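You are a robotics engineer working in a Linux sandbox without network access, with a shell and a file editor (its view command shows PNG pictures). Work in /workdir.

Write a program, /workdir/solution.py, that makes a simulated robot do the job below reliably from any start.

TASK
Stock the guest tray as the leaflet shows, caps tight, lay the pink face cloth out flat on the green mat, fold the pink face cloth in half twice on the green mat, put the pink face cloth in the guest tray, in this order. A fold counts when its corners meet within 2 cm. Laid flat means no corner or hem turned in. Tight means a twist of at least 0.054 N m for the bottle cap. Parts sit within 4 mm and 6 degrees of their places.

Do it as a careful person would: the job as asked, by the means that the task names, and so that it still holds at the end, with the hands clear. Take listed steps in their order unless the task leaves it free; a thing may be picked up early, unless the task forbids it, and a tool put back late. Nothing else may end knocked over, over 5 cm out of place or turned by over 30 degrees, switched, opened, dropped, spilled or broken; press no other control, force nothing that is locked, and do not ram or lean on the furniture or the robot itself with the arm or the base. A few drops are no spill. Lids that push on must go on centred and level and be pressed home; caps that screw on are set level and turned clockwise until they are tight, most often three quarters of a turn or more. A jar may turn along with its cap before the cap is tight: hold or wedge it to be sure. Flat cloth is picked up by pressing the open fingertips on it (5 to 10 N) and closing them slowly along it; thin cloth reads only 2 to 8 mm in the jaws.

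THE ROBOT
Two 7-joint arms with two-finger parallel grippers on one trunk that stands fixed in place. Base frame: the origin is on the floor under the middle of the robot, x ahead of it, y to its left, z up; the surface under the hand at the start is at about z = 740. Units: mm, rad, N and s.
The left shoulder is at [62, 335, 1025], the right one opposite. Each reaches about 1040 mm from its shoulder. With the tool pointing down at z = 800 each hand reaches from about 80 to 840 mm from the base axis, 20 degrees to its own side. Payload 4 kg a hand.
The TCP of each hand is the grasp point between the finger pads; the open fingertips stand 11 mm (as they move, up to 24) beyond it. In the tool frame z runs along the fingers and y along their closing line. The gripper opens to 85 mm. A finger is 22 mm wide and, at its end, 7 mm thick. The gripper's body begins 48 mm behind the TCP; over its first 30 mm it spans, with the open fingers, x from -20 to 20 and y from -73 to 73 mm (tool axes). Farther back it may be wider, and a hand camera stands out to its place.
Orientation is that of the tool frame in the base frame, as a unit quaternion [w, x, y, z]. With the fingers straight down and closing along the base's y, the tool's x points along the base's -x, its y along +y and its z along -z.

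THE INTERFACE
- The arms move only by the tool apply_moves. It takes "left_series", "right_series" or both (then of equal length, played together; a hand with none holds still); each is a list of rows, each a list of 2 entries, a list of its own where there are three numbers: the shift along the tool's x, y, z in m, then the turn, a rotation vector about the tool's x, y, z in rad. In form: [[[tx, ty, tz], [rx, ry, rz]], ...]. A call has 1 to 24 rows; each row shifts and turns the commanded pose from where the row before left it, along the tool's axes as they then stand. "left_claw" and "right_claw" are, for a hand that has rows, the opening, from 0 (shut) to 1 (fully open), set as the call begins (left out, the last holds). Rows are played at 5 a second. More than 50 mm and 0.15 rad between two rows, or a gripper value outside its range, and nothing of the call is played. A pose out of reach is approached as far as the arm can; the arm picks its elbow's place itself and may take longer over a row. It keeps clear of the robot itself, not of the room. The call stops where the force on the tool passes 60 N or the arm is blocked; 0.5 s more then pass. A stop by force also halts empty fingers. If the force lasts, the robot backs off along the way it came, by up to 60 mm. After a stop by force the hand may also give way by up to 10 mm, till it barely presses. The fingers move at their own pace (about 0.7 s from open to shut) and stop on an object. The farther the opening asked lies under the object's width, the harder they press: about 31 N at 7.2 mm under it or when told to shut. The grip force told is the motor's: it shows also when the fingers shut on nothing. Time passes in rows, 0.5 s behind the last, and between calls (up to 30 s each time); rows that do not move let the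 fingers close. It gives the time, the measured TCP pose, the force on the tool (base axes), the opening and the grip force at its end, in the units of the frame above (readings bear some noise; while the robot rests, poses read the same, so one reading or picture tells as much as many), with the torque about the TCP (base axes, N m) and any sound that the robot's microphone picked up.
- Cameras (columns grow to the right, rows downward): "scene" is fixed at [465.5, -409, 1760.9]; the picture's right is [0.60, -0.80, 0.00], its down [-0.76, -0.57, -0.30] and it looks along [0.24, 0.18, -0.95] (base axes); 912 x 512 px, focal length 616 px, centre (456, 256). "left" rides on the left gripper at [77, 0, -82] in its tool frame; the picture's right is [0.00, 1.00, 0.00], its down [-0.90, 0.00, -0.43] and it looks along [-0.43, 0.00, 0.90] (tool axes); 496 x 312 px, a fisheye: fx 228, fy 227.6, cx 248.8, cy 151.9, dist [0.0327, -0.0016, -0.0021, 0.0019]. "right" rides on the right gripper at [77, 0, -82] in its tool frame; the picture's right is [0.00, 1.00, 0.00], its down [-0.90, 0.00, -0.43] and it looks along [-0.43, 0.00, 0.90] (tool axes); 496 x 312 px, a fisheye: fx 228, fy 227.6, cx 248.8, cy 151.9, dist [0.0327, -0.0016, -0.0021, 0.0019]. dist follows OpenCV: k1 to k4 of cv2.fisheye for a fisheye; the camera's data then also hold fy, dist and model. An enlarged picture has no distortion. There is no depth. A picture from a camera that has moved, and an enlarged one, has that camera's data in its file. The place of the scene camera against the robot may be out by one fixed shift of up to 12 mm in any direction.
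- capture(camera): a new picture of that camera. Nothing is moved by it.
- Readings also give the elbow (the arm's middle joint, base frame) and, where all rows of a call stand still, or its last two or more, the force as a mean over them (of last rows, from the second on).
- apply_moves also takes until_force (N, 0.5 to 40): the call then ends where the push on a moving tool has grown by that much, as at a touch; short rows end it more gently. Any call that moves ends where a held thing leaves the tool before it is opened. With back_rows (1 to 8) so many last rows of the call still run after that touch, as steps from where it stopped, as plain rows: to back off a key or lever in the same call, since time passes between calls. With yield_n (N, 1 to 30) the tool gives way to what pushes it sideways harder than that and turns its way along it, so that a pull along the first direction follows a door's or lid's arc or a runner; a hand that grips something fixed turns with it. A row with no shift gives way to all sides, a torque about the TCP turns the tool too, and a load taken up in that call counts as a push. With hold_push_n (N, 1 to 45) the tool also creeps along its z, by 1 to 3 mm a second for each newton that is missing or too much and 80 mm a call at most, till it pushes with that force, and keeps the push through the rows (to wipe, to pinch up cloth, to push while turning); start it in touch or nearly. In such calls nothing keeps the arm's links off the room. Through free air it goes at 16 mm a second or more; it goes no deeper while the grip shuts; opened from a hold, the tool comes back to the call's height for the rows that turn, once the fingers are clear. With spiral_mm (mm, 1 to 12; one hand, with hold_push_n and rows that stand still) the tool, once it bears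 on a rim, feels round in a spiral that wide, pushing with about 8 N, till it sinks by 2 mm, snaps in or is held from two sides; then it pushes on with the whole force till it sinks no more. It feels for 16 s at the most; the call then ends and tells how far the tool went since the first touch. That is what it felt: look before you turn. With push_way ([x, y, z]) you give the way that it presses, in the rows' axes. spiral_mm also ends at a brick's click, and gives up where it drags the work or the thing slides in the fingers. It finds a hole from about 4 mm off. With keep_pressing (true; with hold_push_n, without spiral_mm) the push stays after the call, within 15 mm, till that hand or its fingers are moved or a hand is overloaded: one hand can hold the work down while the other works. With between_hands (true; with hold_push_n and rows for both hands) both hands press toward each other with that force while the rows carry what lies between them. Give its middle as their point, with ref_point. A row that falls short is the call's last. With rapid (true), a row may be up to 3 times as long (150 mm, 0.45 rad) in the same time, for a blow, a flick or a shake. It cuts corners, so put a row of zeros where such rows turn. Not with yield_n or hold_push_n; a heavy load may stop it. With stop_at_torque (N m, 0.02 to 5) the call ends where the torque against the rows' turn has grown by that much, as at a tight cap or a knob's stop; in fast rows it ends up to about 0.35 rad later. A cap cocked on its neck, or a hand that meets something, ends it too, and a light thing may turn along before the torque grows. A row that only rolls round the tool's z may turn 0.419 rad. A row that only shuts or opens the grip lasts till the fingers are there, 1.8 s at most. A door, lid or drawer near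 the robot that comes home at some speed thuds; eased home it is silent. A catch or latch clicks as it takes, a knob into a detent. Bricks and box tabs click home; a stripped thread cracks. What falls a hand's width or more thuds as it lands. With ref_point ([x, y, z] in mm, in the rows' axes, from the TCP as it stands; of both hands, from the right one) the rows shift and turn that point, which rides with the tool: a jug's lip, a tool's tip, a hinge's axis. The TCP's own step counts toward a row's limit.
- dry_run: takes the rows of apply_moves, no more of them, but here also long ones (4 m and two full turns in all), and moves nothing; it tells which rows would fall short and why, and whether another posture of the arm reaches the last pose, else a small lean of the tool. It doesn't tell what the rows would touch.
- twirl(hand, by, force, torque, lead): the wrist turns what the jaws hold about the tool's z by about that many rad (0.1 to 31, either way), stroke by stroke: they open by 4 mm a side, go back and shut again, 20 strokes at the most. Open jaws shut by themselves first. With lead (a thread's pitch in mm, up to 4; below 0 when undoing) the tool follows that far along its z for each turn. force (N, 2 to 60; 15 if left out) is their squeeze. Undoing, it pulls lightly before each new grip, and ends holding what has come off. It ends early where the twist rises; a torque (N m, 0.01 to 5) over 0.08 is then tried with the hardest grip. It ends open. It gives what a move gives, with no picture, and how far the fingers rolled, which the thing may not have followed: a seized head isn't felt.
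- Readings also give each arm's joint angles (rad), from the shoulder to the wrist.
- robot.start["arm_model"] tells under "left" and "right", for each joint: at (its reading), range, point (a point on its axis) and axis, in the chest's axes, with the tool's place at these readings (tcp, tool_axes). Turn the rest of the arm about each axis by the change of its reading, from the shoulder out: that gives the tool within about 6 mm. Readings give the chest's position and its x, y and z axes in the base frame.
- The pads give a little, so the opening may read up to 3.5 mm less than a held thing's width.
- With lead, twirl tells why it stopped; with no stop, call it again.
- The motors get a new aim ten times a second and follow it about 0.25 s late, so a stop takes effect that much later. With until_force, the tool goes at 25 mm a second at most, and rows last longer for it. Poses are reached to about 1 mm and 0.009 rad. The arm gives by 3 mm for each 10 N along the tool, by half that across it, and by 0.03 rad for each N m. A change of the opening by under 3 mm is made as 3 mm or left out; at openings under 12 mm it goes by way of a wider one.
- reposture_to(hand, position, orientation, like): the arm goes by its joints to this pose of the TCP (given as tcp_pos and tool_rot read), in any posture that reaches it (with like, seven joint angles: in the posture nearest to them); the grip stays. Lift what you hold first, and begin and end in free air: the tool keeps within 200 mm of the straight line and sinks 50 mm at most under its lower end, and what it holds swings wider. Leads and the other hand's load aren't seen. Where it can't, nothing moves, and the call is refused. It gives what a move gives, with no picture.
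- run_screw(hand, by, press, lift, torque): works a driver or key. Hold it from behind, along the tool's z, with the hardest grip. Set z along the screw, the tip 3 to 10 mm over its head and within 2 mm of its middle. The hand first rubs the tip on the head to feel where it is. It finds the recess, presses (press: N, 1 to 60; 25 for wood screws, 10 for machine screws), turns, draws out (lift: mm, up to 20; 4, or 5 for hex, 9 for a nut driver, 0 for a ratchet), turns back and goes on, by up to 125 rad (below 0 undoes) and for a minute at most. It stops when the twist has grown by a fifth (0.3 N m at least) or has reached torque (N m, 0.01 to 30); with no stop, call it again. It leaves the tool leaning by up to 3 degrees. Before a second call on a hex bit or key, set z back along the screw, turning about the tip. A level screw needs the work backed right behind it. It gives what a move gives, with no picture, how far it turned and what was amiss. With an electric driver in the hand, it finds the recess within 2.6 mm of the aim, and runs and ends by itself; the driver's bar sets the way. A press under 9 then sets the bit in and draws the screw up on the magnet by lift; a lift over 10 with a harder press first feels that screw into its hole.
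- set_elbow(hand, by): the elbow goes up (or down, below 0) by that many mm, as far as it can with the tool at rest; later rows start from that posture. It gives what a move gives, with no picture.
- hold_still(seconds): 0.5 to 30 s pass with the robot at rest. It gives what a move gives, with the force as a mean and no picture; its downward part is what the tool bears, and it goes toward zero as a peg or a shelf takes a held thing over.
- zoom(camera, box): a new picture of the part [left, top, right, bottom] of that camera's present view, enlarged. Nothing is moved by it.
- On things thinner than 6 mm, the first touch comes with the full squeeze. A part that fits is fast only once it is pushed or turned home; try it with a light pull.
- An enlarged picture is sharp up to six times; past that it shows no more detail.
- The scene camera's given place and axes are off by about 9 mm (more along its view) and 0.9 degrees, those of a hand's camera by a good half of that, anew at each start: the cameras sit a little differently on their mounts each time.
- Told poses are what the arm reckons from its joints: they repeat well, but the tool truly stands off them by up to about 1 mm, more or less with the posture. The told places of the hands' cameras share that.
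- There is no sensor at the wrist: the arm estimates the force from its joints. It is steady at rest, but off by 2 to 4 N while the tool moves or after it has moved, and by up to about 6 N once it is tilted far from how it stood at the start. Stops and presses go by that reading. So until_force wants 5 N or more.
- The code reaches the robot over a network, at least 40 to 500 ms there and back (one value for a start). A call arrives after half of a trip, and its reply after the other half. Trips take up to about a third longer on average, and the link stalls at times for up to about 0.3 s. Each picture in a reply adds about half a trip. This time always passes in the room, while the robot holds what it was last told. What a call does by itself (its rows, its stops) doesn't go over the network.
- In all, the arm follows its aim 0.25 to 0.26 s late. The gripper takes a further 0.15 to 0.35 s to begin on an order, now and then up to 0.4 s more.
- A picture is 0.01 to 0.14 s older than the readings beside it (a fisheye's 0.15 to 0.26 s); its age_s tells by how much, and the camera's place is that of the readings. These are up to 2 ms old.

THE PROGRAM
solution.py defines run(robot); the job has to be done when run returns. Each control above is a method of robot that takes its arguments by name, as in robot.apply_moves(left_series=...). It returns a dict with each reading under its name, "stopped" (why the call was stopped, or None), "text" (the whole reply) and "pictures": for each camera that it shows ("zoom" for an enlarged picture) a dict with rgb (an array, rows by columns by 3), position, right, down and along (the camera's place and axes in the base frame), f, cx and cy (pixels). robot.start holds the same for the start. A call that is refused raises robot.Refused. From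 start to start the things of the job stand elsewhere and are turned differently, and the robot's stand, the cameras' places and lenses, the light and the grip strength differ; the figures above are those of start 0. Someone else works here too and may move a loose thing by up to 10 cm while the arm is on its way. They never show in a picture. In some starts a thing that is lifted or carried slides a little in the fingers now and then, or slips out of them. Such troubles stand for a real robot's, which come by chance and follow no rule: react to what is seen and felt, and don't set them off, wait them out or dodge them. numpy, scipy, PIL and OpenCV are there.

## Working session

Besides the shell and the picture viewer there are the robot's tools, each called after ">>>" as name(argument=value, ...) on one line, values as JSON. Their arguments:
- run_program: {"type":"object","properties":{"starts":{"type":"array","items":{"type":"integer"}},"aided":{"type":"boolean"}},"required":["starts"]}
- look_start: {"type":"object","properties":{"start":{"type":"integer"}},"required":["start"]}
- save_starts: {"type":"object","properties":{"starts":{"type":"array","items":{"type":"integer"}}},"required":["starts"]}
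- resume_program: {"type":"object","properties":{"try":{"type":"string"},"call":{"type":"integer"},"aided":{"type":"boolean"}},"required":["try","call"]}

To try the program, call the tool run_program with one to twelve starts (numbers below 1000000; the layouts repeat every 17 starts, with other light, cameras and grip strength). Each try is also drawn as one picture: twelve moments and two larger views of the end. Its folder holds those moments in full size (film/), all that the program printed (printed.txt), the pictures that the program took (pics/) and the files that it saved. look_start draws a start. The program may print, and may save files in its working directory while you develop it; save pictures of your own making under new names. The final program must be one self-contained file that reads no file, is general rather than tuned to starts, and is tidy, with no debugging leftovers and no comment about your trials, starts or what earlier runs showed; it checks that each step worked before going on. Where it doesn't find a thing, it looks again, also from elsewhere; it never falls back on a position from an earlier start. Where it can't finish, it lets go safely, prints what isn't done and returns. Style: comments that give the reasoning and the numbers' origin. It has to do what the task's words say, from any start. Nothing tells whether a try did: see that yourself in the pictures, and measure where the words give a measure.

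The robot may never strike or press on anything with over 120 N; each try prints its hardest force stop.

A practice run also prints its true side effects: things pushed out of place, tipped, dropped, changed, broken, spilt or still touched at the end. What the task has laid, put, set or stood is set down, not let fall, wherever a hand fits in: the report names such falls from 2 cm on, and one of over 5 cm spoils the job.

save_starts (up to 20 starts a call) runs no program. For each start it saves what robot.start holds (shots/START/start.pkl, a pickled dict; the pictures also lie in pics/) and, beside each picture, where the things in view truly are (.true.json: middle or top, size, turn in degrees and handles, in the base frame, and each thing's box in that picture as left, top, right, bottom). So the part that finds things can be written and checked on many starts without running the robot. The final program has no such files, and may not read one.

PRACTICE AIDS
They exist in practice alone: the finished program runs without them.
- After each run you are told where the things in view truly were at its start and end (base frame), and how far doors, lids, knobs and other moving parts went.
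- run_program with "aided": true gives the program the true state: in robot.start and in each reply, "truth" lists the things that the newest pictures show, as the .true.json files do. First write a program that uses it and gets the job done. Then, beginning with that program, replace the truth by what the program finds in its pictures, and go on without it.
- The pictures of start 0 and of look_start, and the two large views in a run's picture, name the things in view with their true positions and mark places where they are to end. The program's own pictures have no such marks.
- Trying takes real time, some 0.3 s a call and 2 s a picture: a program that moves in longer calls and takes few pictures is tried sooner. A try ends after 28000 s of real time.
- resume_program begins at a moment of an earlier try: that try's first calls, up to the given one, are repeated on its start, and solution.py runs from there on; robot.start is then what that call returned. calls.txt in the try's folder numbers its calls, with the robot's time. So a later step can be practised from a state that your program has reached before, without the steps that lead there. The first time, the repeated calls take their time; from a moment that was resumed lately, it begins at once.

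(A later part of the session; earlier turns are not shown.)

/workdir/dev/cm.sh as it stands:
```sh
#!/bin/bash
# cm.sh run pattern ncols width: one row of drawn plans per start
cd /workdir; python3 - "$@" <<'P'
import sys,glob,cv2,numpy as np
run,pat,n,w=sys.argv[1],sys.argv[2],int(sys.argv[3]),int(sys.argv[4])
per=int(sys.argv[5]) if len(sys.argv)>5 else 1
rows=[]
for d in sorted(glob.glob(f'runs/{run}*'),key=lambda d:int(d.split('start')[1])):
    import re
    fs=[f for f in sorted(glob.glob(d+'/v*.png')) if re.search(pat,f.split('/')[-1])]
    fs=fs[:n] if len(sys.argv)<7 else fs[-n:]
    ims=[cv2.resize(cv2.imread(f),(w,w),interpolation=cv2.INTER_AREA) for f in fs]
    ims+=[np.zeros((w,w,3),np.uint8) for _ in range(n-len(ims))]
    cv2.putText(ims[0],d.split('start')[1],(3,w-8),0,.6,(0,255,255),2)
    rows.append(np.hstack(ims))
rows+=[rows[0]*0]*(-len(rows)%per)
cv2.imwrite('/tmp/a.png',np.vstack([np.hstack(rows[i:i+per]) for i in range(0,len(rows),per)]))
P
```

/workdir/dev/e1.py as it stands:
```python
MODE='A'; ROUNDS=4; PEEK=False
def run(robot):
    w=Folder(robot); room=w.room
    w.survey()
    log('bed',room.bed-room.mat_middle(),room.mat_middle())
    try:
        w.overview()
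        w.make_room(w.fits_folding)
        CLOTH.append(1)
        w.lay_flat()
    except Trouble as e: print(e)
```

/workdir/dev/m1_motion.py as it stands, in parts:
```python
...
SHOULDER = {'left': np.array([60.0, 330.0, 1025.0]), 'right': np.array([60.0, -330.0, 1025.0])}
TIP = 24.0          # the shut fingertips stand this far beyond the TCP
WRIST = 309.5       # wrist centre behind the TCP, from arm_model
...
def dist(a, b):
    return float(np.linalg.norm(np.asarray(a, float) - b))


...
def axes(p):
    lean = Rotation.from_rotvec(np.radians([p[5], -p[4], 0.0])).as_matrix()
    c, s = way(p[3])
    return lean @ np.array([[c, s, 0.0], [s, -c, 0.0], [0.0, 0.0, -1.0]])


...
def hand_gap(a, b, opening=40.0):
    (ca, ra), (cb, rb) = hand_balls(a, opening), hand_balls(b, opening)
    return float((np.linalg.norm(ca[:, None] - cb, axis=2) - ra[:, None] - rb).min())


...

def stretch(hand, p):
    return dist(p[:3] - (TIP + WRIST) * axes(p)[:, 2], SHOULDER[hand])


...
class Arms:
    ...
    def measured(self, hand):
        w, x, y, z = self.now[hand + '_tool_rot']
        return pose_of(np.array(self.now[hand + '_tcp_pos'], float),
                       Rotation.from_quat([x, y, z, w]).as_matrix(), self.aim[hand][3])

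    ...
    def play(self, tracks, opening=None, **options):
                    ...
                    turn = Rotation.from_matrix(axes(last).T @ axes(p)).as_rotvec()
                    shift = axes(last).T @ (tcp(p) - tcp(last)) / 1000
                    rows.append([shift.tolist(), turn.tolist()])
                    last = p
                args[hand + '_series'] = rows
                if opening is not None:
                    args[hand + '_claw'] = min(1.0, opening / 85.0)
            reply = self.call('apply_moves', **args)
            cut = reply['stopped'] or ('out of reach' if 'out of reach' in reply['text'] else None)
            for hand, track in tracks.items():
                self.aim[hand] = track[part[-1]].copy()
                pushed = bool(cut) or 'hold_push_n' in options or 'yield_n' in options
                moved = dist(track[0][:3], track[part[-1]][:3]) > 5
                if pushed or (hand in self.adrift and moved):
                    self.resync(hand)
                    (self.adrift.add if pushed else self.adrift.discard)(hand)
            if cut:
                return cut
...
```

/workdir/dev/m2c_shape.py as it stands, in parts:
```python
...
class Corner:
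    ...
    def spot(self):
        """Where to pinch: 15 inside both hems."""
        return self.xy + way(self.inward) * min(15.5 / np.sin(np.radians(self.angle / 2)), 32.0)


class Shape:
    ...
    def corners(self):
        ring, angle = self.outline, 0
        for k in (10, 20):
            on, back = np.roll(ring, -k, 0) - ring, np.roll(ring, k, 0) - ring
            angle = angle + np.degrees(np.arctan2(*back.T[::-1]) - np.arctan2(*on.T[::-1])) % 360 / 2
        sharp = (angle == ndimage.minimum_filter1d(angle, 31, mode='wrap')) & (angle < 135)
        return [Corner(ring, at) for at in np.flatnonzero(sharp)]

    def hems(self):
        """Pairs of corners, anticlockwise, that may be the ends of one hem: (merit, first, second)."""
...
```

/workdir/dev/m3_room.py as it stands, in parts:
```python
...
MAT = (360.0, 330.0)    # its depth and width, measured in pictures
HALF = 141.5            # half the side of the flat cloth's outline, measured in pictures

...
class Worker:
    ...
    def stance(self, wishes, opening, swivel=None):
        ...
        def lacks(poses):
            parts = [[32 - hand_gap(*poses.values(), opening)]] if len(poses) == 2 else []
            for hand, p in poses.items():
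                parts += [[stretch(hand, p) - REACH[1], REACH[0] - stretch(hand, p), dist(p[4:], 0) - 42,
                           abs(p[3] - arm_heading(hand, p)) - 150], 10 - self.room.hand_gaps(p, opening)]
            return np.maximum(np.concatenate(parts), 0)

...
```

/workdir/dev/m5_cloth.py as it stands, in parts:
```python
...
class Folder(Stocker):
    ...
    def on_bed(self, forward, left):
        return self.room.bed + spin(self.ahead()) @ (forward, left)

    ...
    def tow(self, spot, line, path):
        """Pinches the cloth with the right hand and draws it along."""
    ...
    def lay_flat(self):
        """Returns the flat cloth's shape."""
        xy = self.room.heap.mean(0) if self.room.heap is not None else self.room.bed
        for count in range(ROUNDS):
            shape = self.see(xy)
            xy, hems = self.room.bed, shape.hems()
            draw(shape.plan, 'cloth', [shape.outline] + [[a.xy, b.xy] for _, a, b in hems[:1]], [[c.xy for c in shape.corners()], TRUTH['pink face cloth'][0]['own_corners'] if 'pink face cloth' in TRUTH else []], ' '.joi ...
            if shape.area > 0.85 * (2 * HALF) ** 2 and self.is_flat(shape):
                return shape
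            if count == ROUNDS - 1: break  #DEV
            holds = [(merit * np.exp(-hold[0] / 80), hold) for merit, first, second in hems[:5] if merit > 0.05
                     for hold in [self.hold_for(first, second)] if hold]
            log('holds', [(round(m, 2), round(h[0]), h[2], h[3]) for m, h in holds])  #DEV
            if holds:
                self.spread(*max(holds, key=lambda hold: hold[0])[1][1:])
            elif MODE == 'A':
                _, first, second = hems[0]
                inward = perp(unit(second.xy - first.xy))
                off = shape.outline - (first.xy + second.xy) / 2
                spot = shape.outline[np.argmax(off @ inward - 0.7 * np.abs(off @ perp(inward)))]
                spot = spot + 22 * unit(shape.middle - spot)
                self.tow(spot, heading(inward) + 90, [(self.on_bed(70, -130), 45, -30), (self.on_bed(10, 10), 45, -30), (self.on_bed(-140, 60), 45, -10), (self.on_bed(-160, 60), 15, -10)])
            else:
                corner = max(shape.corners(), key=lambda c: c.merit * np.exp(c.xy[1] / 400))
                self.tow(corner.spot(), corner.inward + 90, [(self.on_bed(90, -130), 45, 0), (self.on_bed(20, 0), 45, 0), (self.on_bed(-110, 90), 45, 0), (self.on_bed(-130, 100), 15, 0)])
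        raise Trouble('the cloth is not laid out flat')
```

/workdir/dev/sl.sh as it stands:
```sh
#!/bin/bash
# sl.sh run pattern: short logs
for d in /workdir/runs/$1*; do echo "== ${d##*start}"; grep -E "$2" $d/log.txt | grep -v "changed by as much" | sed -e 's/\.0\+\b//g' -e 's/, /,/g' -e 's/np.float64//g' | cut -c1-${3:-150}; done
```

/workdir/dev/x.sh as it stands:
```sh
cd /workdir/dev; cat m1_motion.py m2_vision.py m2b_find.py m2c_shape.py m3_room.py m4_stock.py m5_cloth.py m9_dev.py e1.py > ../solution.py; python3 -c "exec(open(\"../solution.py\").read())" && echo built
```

View /tmp/a.png

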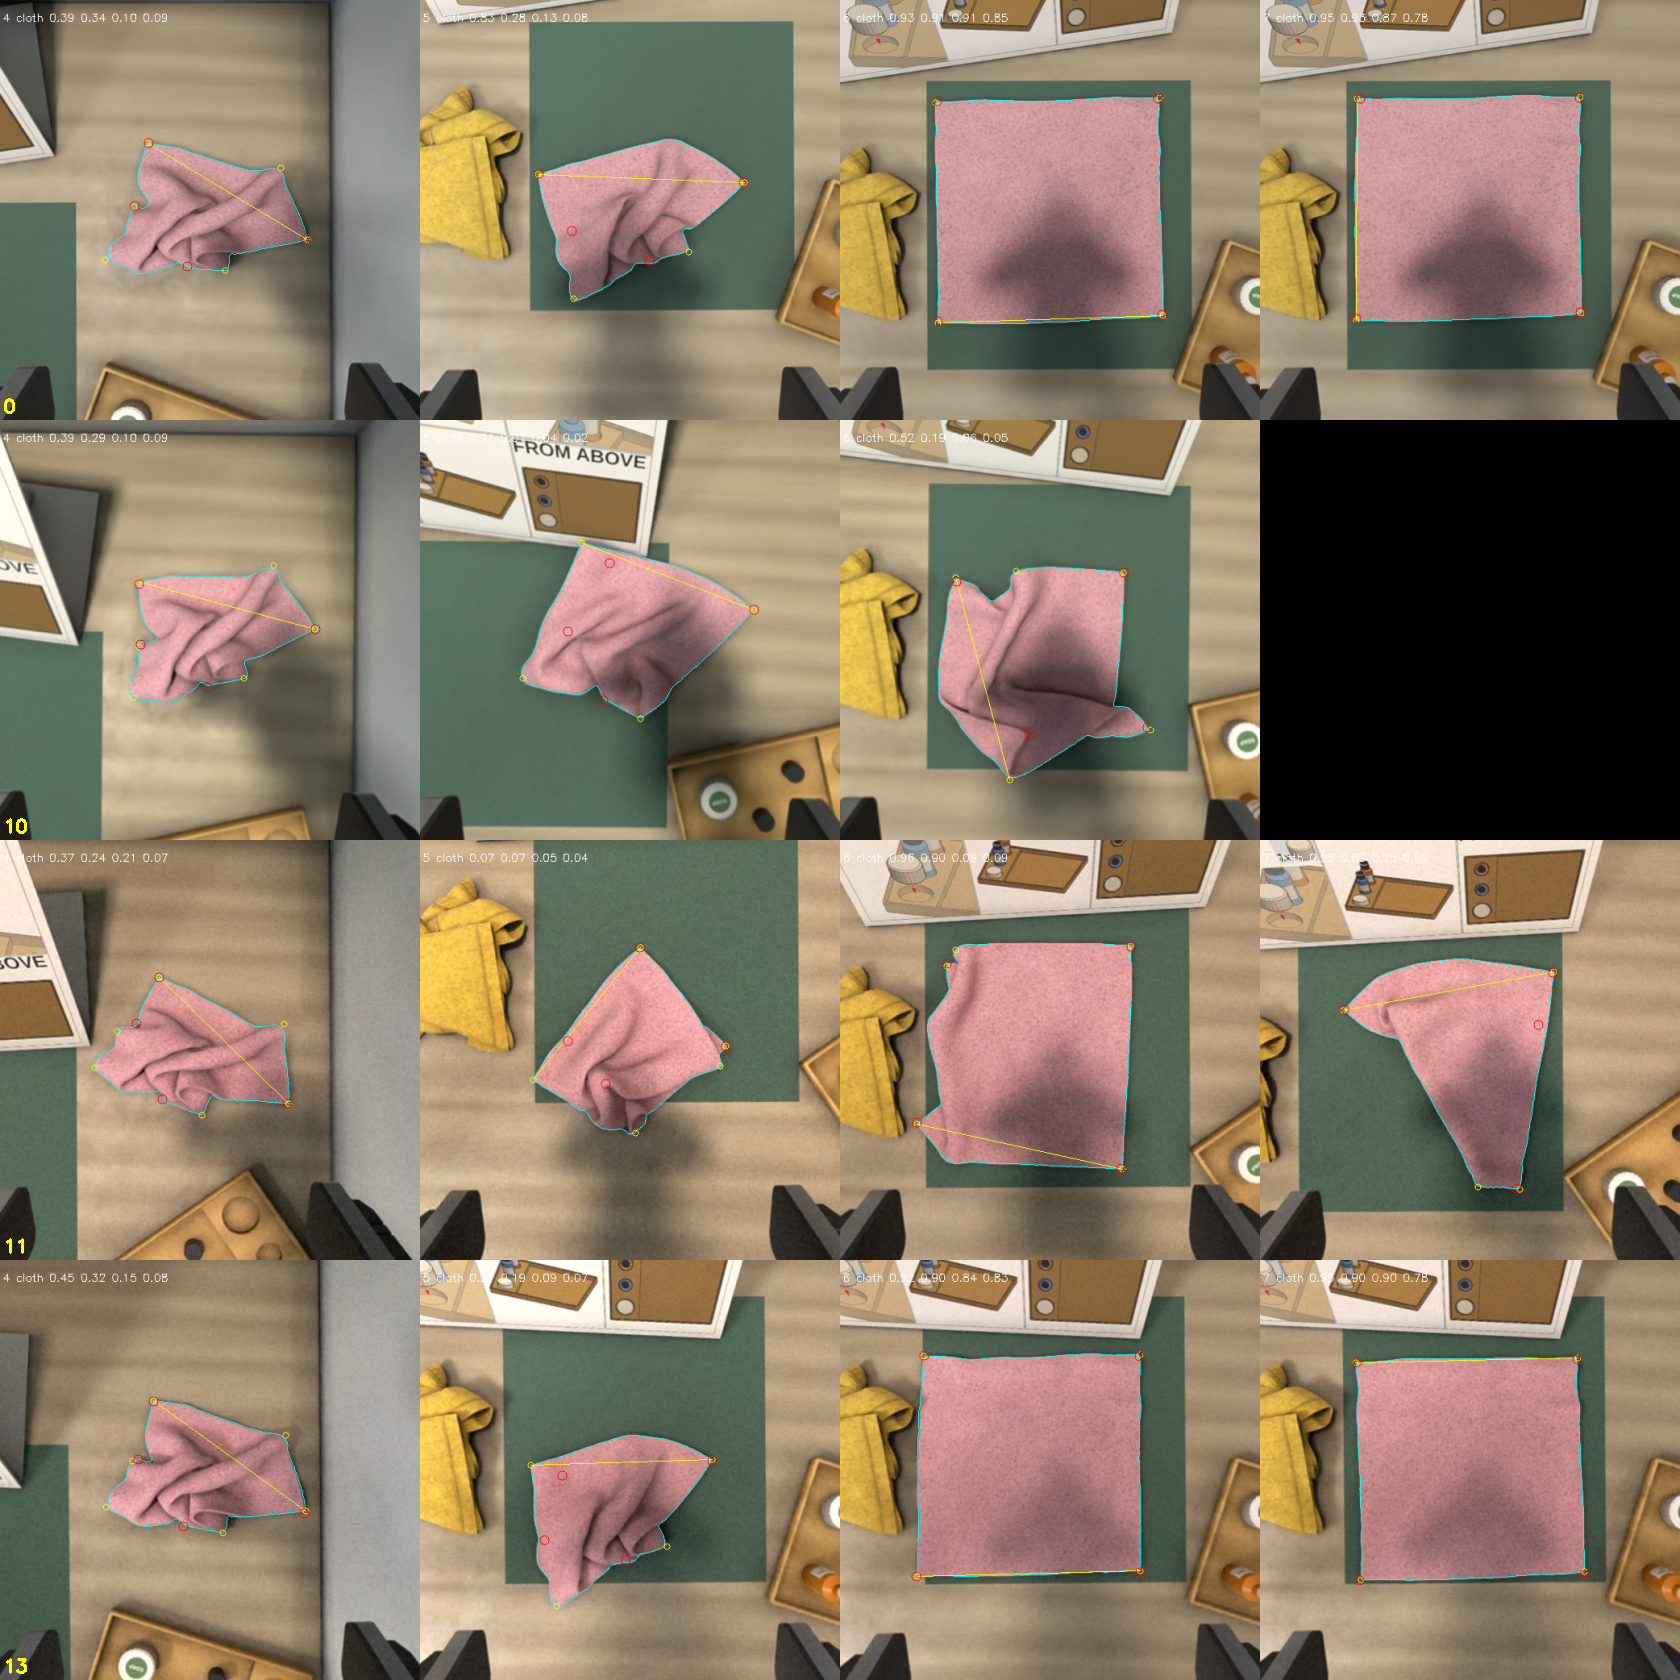

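```bash
cd /workdir; tail -12 runs/026_start10/trace.txt | cut -c1-150; echo; grep -B7 -A2 "left the tool" runs/026_start10/trace.txt | cut -c1-170; echo;  grep -B8 -A3 "left the tool" runs/026_start11/trace.txt | cut -c1-170; grep true runs/026_start0/log.txt | sed 's/\.0//g'
```

```text
[392/134.3] apply r [523.7, -186.1, 753.5, 90.4, -20.1, 15.0] F [1.1, -1.4, 1.8] Tz -0.06 w 30.4 0.0 E [410, -346, 1258]  
[397/135.9] apply l [524.7, -20.4, 811.5, -116.4, -19.7, -15.2] F [-2.2, -0.5, -1.0] Tz 0.12 w 30.4 0.2 E [414, 251, 1238]  
[397/135.9] apply r [523.9, -186.5, 813.0, 90.4, -20.0, 15.0] F [1.8, -0.5, 1.4] Tz -0.27 w 30.4 0.0 E [387, -347, 1289]  
[402/140.0] apply l [329.0, 288.5, 968.9, -8.0, 0.2, 0.1] F [-0.3, -0.6, -0.9] Tz 0.09 w 30.4 0.1 E [52, 336, 1445]  
[407/143.6] apply r [589.2, -102.7, 1099.0, 0.1, 13.9, -0.1] F [0.3, -0.9, 0.3] Tz -0.07 w 85.0 0.0 E [223, -230, 1400]  
[407/144.4] apply r [589.2, -102.4, 1098.9, 0.2, 13.8, 0.0] F [0.7, -1.0, 0.1] Tz -0.08 w 85.0 0.0 E [223, -231, 1400]  
[412/147.9] apply r [638.0, -38.9, 966.3, 89.4, 5.5, 1.9] F [2.1, -0.1, 1.0] Tz -0.09 w 39.9 0.0 E [338, -214, 1318]  
[416/150.7] apply r [674.4, 8.4, 787.9, 157.3, -3.6, 1.7] F [1.8, 0.0, -0.4] Tz -0.09 w 39.9 0.0 E [431, -170, 1143]  
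[420/153.5] apply l [464.6, -17.6, 875.4, 26.2, 9.2, 5.7] F [-0.6, 0.8, -1.9] Tz -0.05 w 40.2 0.1 E [231, 150, 1365]  ['left hand out of reach, approa
[421/154.4] set_e l [464.6, -17.3, 875.7, 26.1, 9.2, 5.5] F [-0.7, 0.9, -1.8] Tz -0.05 w 40.2 0.1 E [230, 150, 1365] {'by': 150} ['left hand out of re
[422/155.2] apply l [464.6, -17.0, 874.5, 26.2, 9.2, 5.7] F [-0.2, 0.8, -2.2] Tz 0.01 w 40.2 0.0 E [231, 150, 1365]  ['left hand out of reach, approac
[423/156.1] set_e l [464.7, -17.1, 874.6, 26.2, 9.2, 5.7] F [-0.2, 0.9, -2.3] Tz 0.01 w 40.2 0.1 E [231, 150, 1365] {'by': 150} ['left hand out of rea

[116/65.4] apply r [741.9, -390.1, 1093.0, -0.0, 19.1, 0.2] F [1.5, -0.7, 1.5] Tz -0.02 w 85.0 0.1 E [324, -380, 1349]  
[118/66.2] apply r [741.5, -390.6, 1093.1, -0.1, 19.2, 0.2] F [1.2, -0.4, 1.6] Tz -0.02 w 85.0 0.0 E [323, -380, 1349]  
[122/68.2] set_e r [741.5, -390.6, 1093.1, -0.1, 19.2, 0.2] F [1.2, -0.4, 1.6] Tz -0.02 w 85.0 0.0 E [323, -380, 1349] {'by': 150} ['right hand out of reach, approached a
[126/71.6] apply r [756.9, -380.5, 810.9, 75.0, 0.0, 0.0] F [0.6, -0.8, 1.8] Tz -0.07 w 39.9 0.0 E [445, -391, 1184]  
[141/75.6] apply r [763.8, -382.5, 759.2, 74.9, 1.7, -0.4] F [0.0, -1.1, 6.0] Tz -0.19 w 41.6 0.4 E [449, -399, 1169] {'until_force': 12} ["stopped in row 16 (right hand)
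[148/76.8] apply r [763.5, -382.5, 758.6, 74.9, 1.7, -0.3] F [0.0, -0.9, 6.3] Tz -0.19 w 41.6 1.3 E [449, -400, 1168] {'hold_push_n': 7} 
[195/82.7] apply r [762.9, -381.8, 758.3, 74.9, 1.4, -0.4] F [0.0, -0.3, 7.0] Tz 0.02 w 3.8 3.0 E [450, -398, 1167] {'hold_push_n': 7} 
[214/86.1] apply r [670.7, -149.3, 782.1, 45.2, -0.1, 0.1] F [1.2, -0.2, 0.3] Tz 0.04 w 0.0 20.4 E [412, -268, 1247]  ['stopped in row 13 (right hand): the held thing lef
[221/87.9] apply r [670.7, -149.5, 782.1, 45.2, -0.2, -0.1] F [1.2, -0.3, 0.3] Tz 0.03 w 30.1 0.1 E [412, -268, 1247]  
[226/89.5] apply r [670.9, -149.0, 842.6, 45.2, -0.1, 0.1] F [0.9, -1.3, -0.3] Tz -0.17 w 30.1 0.1 E [397, -270, 1269]  

[418/132.3] apply l [578.6, -70.2, 748.3, -140.1, -8.8, -8.0] F [-1.0, -1.2, 4.7] Tz -0.17 w 40.9 0.2 E [422, 185, 1183] {'until_force': 12} 
[418/132.3] apply r [551.7, -270.3, 745.9, 87.1, 0.8, 11.8] F [-2.1, -0.7, 3.4] Tz -0.03 w 40.0 0.0 E [357, -387, 1318] {'until_force': 12} 
[425/133.5] apply l [579.0, -71.0, 747.6, -140.1, -8.7, -8.0] F [-0.6, -1.2, 6.7] Tz -0.21 w 40.9 0.6 E [422, 185, 1183] {'hold_push_n': 7} 
[425/133.5] apply r [551.7, -270.2, 744.1, 87.1, 1.0, 11.8] F [-1.8, -0.5, 5.8] Tz -0.04 w 40.3 0.5 E [358, -387, 1317] {'hold_push_n': 7} 
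[467/139.3] apply l [579.0, -70.7, 749.4, -140.1, -8.8, -7.7] F [-0.9, -1.4, 7.3] Tz -0.26 w 5.5 4.4 E [422, 184, 1182] {'hold_push_n': 7} 
[467/139.3] apply r [553.1, -270.2, 745.2, 87.6, 1.1, 11.7] F [-0.4, -1.0, 7.1] Tz 0.04 w 4.3 23.9 E [357, -387, 1318] {'hold_push_n': 7} 
[479/141.3] apply l [577.8, -70.2, 775.1, -140.1, -9.1, -7.5] F [-0.9, 0.1, -0.4] Tz -0.01 w 2.3 24.0 E [417, 185, 1194]  
[479/141.3] apply r [552.1, -270.3, 773.1, 87.6, 0.9, 11.8] F [-2.7, -1.1, -0.7] Tz -0.04 w 4.3 23.5 E [341, -386, 1333]  
[493/143.7] apply l [622.3, -79.1, 875.2, -96.9, -0.2, -15.7] F [-1.6, -1.9, 1.4] Tz -0.21 w 0.0 19.3 E [386, 207, 1261]  ['stopped in row 9 (left hand): the held thing l
[493/143.7] apply r [598.0, -275.2, 874.2, 82.6, 1.7, 14.8] F [-0.6, -2.4, -0.6] Tz 0.05 w 4.1 23.8 E [317, -392, 1352]  
[512/147.5] apply l [789.1, -105.9, 957.3, -89.5, 18.9, -29.0] F [-1.6, -2.1, 0.7] Tz 0.18 w 0.0 19.2 E [415, 213, 1218]  
[512/147.5] apply r [791.0, -303.5, 957.6, 90.4, 10.9, 15.1] F [-0.5, -3.0, 1.3] Tz 0.14 w 4.1 23.8 E [415, -387, 1243]  
  true [[814, -353, 744], [739, -418, 743], [773, -565, 743], [892, -370, 744]] 7980 0.33
  true [[558, -3, 743], [521, -99, 743], [618, -216, 743], [629, 38, 745]] 7930 0.40
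  true [[558, -3, 743], [521, -99, 743], [618, -216, 743], [629, 38, 745]] 7930 0.40
  true [[520, 36, 743], [528, -242, 748], [796, -237, 743], [793, 37, 743]] 7480 10
  true [[523, 38, 743], [531, -240, 748], [797, -239, 744], [796, 33, 743]] 7490 10
```

```bash
cd /workdir/dev; python3 - <<'E'
s=open('m1_motion.py').read()
s=s.replace("""            cut = reply['stopped'] or ('out of reach' if 'out of reach' in reply['text'] else None)
""","""            short = any(dist(self.measured(h)[:4], track[part[-1]][:4]) > 5 for h, track in tracks.items())
            cut = reply['stopped'] or ('out of reach' if short and 'out of reach' in reply['text'] else None)
""")
s=s.replace('''def stretch(hand, p):
    return dist(p[:3] - (TIP + WRIST) * axes(p)[:, 2], SHOULDER[hand])
''','''def wrist(p):
    return p[:3] - (TIP + WRIST) * axes(p)[:, 2]


def stretch(hand, p):
    return dist(wrist(p), SHOULDER[hand])


def arm_gap(left, right):
    """How far, seen from above, either wrist keeps from the line of the other arm."""
    gaps = []
    for own, other, shoulder in ((left, right, SHOULDER['right']), (right, left, SHOULDER['left'])):
        arm, point = (wrist(other) - shoulder)[:2], (wrist(own) - shoulder)[:2]
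        gaps.append(dist(point, arm * np.clip(point @ arm / (arm @ arm), 0, 1)))
    return min(gaps)
''')
open('m1_motion.py','w').write(s)
s=open('m3_room.py').read()
s=s.replace("parts = [[32 - hand_gap(*poses.values(), opening)]] if len(poses) == 2 else []","""parts = []
            if len(poses) == 2:
                left, right = poses['left'], poses['right']
                parts.append([32 - hand_gap(left, right, opening), 170 - arm_gap(left, right)])""")
s=s.replace("HALF = 141.5            # half the side of the flat cloth's outline","HALF = 138.5            # half the side of the flat cloth's outline")
open('m3_room.py','w').write(s)
s=open('m5_cloth.py').read()
s=s.replace("corner = max(shape.corners(), key=lambda c: c.merit * np.exp(c.xy[1] / 400))","corner = max(hems[0][1:], key=lambda c: c.xy[1]) if hems else max(shape.corners(), key=lambda c: c.merit)")
s=s.replace("self.tow(corner.spot(), corner.inward + 90, [(self.on_bed(90, -130), 45, 0), (self.on_bed(20, 0), 45, 0), (self.on_bed(-110, 90), 45, 0), (self.on_bed(-130, 100), 15, 0)])",
"self.tow(corner.spot(), corner.inward + 90, [(self.on_bed(110, -130), 70, 0), (self.on_bed(40, 10), 60, 0), (self.on_bed(-50, 100), 40, 0), (self.on_bed(-70, 115), 15, 0)])")
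open('m5_cloth.py','w').write(s)
E
sed -i "s/MODE='A'/MODE='B'/" e1.py; bash x.sh
```

```text
built
```

>>> run_program(starts=[0,10,11,13], aided=true)

```text
start 0: the program ran to its end; ended at 175 s after 85 calls; force stops 0; side effects: none; picture: runs/027_start0/film.png
truly, at the start (base frame, mm): guest tray middle [530.0, -300.0, 750.0], turned 70.0 degrees; little shampoo bottle middle [514.0, -206.0, 780.0], turned 70.0 degrees; little lotion bottle middle [481.0, -299.0, 780.0], turned 70.0 degrees; round soap middle [595.0, -240.0, 757.0], turned 70.0 degrees; bottle cap middle [539.0, -273.0, 753.0], turned 70.0 degrees; bottle cap middle [570.0, -335.0, 753.0], turned 70.0 degrees; pink face cloth middle [792.0, -425.0, 761.0], its own corners [[814.0, -353.0, 744.0], [739.0, -418.0, 743.0], [773.0, -565.0, 743.0], [892.0, -370.0, 744.0]], 33% lying open; green mat top [640.0, -115.0, 740.0], turned -90.0 degrees; guest tray inside top [541.0, -268.0, 745.0], turned 70.0 degrees; yellow t-shirt middle [624.0, 154.0, 763.0], its own corners (two of the hem, then the upper outer ends) [[535.0, 135.0, 742.0], [605.0, 76.0, 755.0], [679.0, 67.0, 751.0], [589.0, 256.0, 741.0]], the middle of its top edge [731.0, 122.0, 754.0], 24% lying open
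truly, at the end (base frame, mm): guest tray middle [500.0, -408.0, 750.0], turned 70.0 degrees; little shampoo bottle middle [486.0, -314.0, 780.0], turned 69.0 degrees; little lotion bottle middle [451.0, -407.0, 780.0], turned 70.0 degrees; round soap middle [566.0, -349.0, 757.0], turned 70.0 degrees; bottle cap middle [510.0, -382.0, 753.0], turned 70.0 degrees; bottle cap middle [540.0, -444.0, 753.0], turned 70.0 degrees; pink face cloth middle [667.0, -103.0, 744.0], its own corners [[589.0, 36.0, 743.0], [584.0, -239.0, 743.0], [796.0, -240.0, 744.0], [799.0, 30.0, 746.0]], 89% lying open; green mat top [640.0, -115.0, 740.0], turned -90.0 degrees; guest tray inside top [512.0, -377.0, 745.0], turned 70.0 degrees; folded blue t-shirt middle [611.0, 394.0, 770.0], turned -89.0 degrees; folded blue t-shirt middle [607.0, 387.0, 750.0], turned -91.0 degrees; yellow t-shirt middle [624.0, 154.0, 763.0], its own corners (two of the hem, then the upper outer ends) [[535.0, 135.0, 742.0], [605.0, 76.0, 755.0], [679.0, 67.0, 751.0], [589.0, 256.0, 741.0]], the middle of its top edge [731.0, 122.0, 754.0], 24% lying open
the cloth is not laid out flat

start 10: the program ran to its end; ended at 177 s after 87 calls; force stops 0; side effects: none; picture: runs/027_start10/film.png
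truly, at the start (base frame, mm): guest tray middle [485.0, -407.0, 750.0], turned 104.0 degrees; little shampoo bottle middle [420.0, -338.0, 780.0], turned 104.0 degrees; little lotion bottle middle [444.0, -434.0, 780.0], turned 104.0 degrees; round soap middle [505.0, -321.0, 757.0], turned 104.0 degrees; bottle cap middle [478.0, -380.0, 753.0], turned 104.0 degrees; bottle cap middle [538.0, -414.0, 753.0], turned 104.0 degrees; pink face cloth middle [806.0, -405.0, 762.0], its own corners [[806.0, -327.0, 746.0], [753.0, -410.0, 743.0], [825.0, -544.0, 743.0], [881.0, -325.0, 744.0]], 33% lying open; green mat top [640.0, -115.0, 740.0], turned -90.0 degrees; guest tray inside top [476.0, -374.0, 745.0], turned 104.0 degrees; yellow t-shirt middle [624.0, 155.0, 763.0], its own corners (two of the hem, then the upper outer ends) [[535.0, 135.0, 742.0], [605.0, 76.0, 755.0], [679.0, 67.0, 751.0], [589.0, 256.0, 741.0]], the middle of its top edge [731.0, 122.0, 754.0], 24% lying open
truly, at the end (base frame, mm): guest tray middle [485.0, -425.0, 750.0], turned 103.0 degrees; little shampoo bottle middle [421.0, -355.0, 780.0], turned 103.0 degrees; little lotion bottle middle [443.0, -451.0, 780.0], turned 103.0 degrees; round soap middle [507.0, -339.0, 757.0], turned 103.0 degrees; bottle cap middle [478.0, -398.0, 753.0], turned 103.0 degrees; bottle cap middle [538.0, -433.0, 753.0], turned 103.0 degrees; pink face cloth middle [641.0, -104.0, 744.0], its own corners [[530.0, 28.0, 743.0], [512.0, -246.0, 750.0], [780.0, -235.0, 744.0], [771.0, 35.0, 749.0]], 97% lying open; green mat top [640.0, -115.0, 740.0], turned -90.0 degrees; guest tray inside top [477.0, -392.0, 745.0], turned 103.0 degrees; folded blue t-shirt middle [611.0, 394.0, 770.0],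 turned -89.0 degrees; folded blue t-shirt middle [607.0, 387.0, 750.0], turned -91.0 degrees; yellow t-shirt middle [624.0, 155.0, 763.0], its own corners (two of the hem, then the upper outer ends) [[535.0, 135.0, 742.0], [605.0, 76.0, 755.0], [679.0, 67.0, 751.0], [589.0, 256.0, 741.0]], the middle of its top edge [731.0, 122.0, 754.0], 24% lying open; guest tray leaflet middle [923.0, -54.0, 873.0], turned -97.0 degrees
the cloth is not laid out flat

start 11: the program ran to its end; ended at 157 s after 77 calls; force stops 0; side effects: none; picture: runs/027_start11/film.png
truly, at the start (base frame, mm): guest tray middle [555.0, -536.0, 750.0], turned 124.0 degrees; little shampoo bottle middle [470.0, -494.0, 780.0], turned 124.0 degrees; little lotion bottle middle [526.0, -575.0, 780.0], turned 124.0 degrees; round soap middle [545.0, -449.0, 757.0], turned 124.0 degrees; bottle cap middle [539.0, -513.0, 753.0], turned 124.0 degrees; bottle cap middle [607.0, -524.0, 753.0], turned 124.0 degrees; pink face cloth middle [838.0, -513.0, 762.0], its own corners [[884.0, -456.0, 745.0], [790.0, -488.0, 743.0], [785.0, -643.0, 743.0], [941.0, -484.0, 744.0]], 33% lying open; green mat top [690.0, -215.0, 740.0], turned -90.0 degrees; guest tray inside top [536.0, -509.0, 745.0], turned 124.0 degrees; yellow t-shirt middle [674.0, 54.0, 763.0], its own corners (two of the hem, then the upper outer ends) [[585.0, 35.0, 742.0], [655.0, -24.0, 755.0], [729.0, -33.0, 751.0], [639.0, 156.0, 741.0]], the middle of its top edge [781.0, 22.0, 754.0], 24% lying open
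truly, at the end (base frame, mm): guest tray middle [555.0, -536.0, 750.0], turned 124.0 degrees; little shampoo bottle middle [470.0, -494.0, 780.0], turned 124.0 degrees; little lotion bottle middle [526.0, -575.0, 780.0], turned 124.0 degrees; round soap middle [545.0, -449.0, 757.0], turned 124.0 degrees; bottle cap middle [539.0, -513.0, 753.0], turned 124.0 degrees; bottle cap middle [607.0, -524.0, 753.0], turned 124.0 degrees; pink face cloth middle [690.0, -209.0, 744.0], its own corners [[604.0, -72.0, 744.0], [611.0, -347.0, 743.0], [817.0, -343.0, 743.0], [817.0, -73.0, 743.0]], 89% lying open; green mat top [690.0, -215.0, 740.0], turned -90.0 degrees; guest tray inside top [536.0, -509.0, 745.0], turned 124.0 degrees; folded blue t-shirt middle [661.0, 294.0, 770.0], turned -89.0 degrees; folded blue t-shirt middle [657.0, 287.0, 750.0], turned -91.0 degrees; guest tray leaflet middle [943.0, -184.0, 873.0], turned -87.0 degrees; yellow t-shirt middle [674.0, 54.0, 763.0], its own corners (two of the hem, then the upper outer ends) [[585.0, 35.0, 742.0], [655.0, -24.0, 755.0], [729.0, -33.0, 751.0], [639.0, 156.0, 741.0]], the middle of its top edge [781.0, 22.0, 754.0], 24% lying open
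the cloth is not laid out flat

start 13: the program ran to its end; ended at 166 s after 85 calls; force stops 0; side effects: none; picture: runs/027_start13/film.png
truly, at the start (base frame, mm): guest tray middle [487.0, -390.0, 750.0], turned 56.0 degrees; little shampoo bottle middle [495.0, -295.0, 780.0], turned 56.0 degrees; little lotion bottle middle [440.0, -377.0, 780.0], turned 56.0 degrees; round soap middle [565.0, -348.0, 757.0], turned 56.0 degrees; bottle cap middle [502.0, -367.0, 753.0], turned 56.0 degrees; bottle cap middle [517.0, -434.0, 753.0], turned 56.0 degrees; pink face cloth middle [771.0, -438.0, 761.0], its own corners [[801.0, -369.0, 745.0], [718.0, -425.0, 743.0], [734.0, -575.0, 743.0], [873.0, -388.0, 744.0]], 34% lying open; green mat top [640.0, -115.0, 740.0], turned -90.0 degrees; guest tray inside top [506.0, -362.0, 745.0], turned 56.0 degrees; yellow t-shirt middle [624.0, 154.0, 763.0], its own corners (two of the hem, then the upper outer ends) [[535.0, 135.0, 742.0], [605.0, 76.0, 755.0], [679.0, 67.0, 751.0], [589.0, 256.0, 741.0]], the middle of its top edge [731.0, 122.0, 754.0], 24% lying open
truly, at the end (base frame, mm): guest tray middle [478.0, -419.0, 750.0], turned 72.0 degrees; little shampoo bottle middle [460.0, -326.0, 780.0], turned 72.0 degrees; little lotion bottle middle [429.0, -420.0, 780.0], turned 72.0 degrees; round soap middle [541.0, -358.0, 757.0], turned 72.0 degrees; bottle cap middle [487.0, -393.0, 753.0], turned 72.0 degrees; bottle cap middle [519.0, -454.0, 753.0], turned 72.0 degrees; pink face cloth middle [615.0, -102.0, 743.0], its own corners [[488.0, 40.0, 744.0], [477.0, -237.0, 750.0], [744.0, -243.0, 745.0], [753.0, 30.0, 744.0]], 99% lying open; green mat top [640.0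, -115.0, 740.0], turned -90.0 degrees; guest tray inside top [489.0, -388.0, 745.0], turned 72.0 degrees; folded blue t-shirt middle [611.0, 394.0, 770.0], turned -89.0 degrees; folded blue t-shirt middle [607.0, 387.0, 750.0], turned -91.0 degrees; yellow t-shirt middle [624.0, 154.0, 763.0], its own corners (two of the hem, then the upper outer ends) [[535.0, 135.0, 742.0], [605.0, 76.0, 755.0], [679.0, 67.0, 751.0], [589.0, 256.0, 741.0]], the middle of its top edge [731.0, 122.0, 754.0], 24% lying open; guest tray leaflet middle [873.0, -18.0, 873.0], turned -93.0 degrees
the cloth is not laid out flat
```

```bash
cd /workdir; bash dev/sl.sh 027 'holds|pinch|taut|flat|lacks|left the' 150;  bash dev/cm.sh 027 cloth 4 380
```

```text
== 0
holds []
 pinch [('r',4.4,[747,-35,19,-13])]
holds [((0.71),16,0,(0,0)),((0.03),75,180,(0,1))]
 pinch [('l',4,[746,-23,11,-5]),('r',4,[745,148,10,-6])]
 taut 246.96 [-2,-4.7,1.9] [1.1,2.1,0.6]
 flat? [246.9,274.5,244,278.9] 4.12 0.88 -1.04
holds [((0.54),45,180,(0,0)),((0.69),16,0,(0,0)),((0.29),57,0,(1,0)),((0.3),34,0,(0,0)),((0.1),0,0,(0,0))]
 pinch [('l',4.4,[747,-83,4,-27]),('r',4,[746,86,1,16])]
 taut 220.83 [-1.2,-2.5,0.6] [1,1.5,1.9]
 flat? [246.2,274.4,240.5,277.7] 4.33 0.87 12.67
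== 10
holds []
 pinch [('r',2.8,[747,149,19,-11])]
holds [((0.78),16,0,(0,0)),((0.04),76,180,(0,1))]
 pinch [('l',3.5,[745,-20,12,-5]),('r',3.5,[744,153,9,-5])]
 taut 244.26 [-1.6,-4.3,-0.2] [1,1.1,1.1]
 flat? [247.5,275.1,246.8,277.5] 4.09 0.89 -0.99
holds [((0.55),45,180,(0,0)),((0.88),8,0,(0,0)),((0.36),41,0,(0,0)),((0.38),34,0,(0,0)),((0.1),0,0,(0,0))]
 pinch [('l',4.5,[745,-89,1,-20]),('r',4.9,[743,93,-0,7])]
 taut 219.79 [-1.2,-0.9,-1.5] [1.7,2.6,0.1]
 flat? [277.8,274.8,261.1,278.8] 7.92 0.97 13.36
== 11
holds []
 pinch [('r',2.3,[748,-21,29,-11])]
holds [((0.79),16,0,(0,0)),((0.03),83,180,(0,1))]
 pinch [('l',4.9,[745,-27,11,-6]),('r',3.5,[745,144,9,-6])]
 taut 246.20 [-1.1,-3.4,1.7] [-2.6,-0.6,0.8]
 flat? [246.9,277.2,244.1,278.9] 4.21 0.89 -2.10
holds [((0.56),45,180,(0,0)),((0.6),36,0,(0,0)),((0.31),52,0,(0,0)),((0.1),0,0,(0,0))]
 pinch [('l',4.3,[750,-74,10,-35]),('r',4.1,[747,73,8,23])]
 taut 223.66 [-1.5,-2.1,0.8] [-1.4,-2.2,1.1]
 flat? [243.8,273.7,247.4,278.8] 6.34 0.88 17.48
== 13
holds []
 pinch [('r',0,[747,-39,16,-12])]
holds []
 pinch [('r',3.6,[746,-36,17,-12])]
holds [((0.62),15,0,(0,0)),((0.03),82,180,(0,1)),((0.04),43,0,(0,0))]
 pinch [('l',6.8,[746,-32,11,-7]),('r',4,[743,146,-6,4])]
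 taut 222.60 [-0.8,-2,-1.2] [-1.1,0.4,-2.6]
 flat? [273,271.1,268.8,274.6] 4.28 0.96 7.97
```

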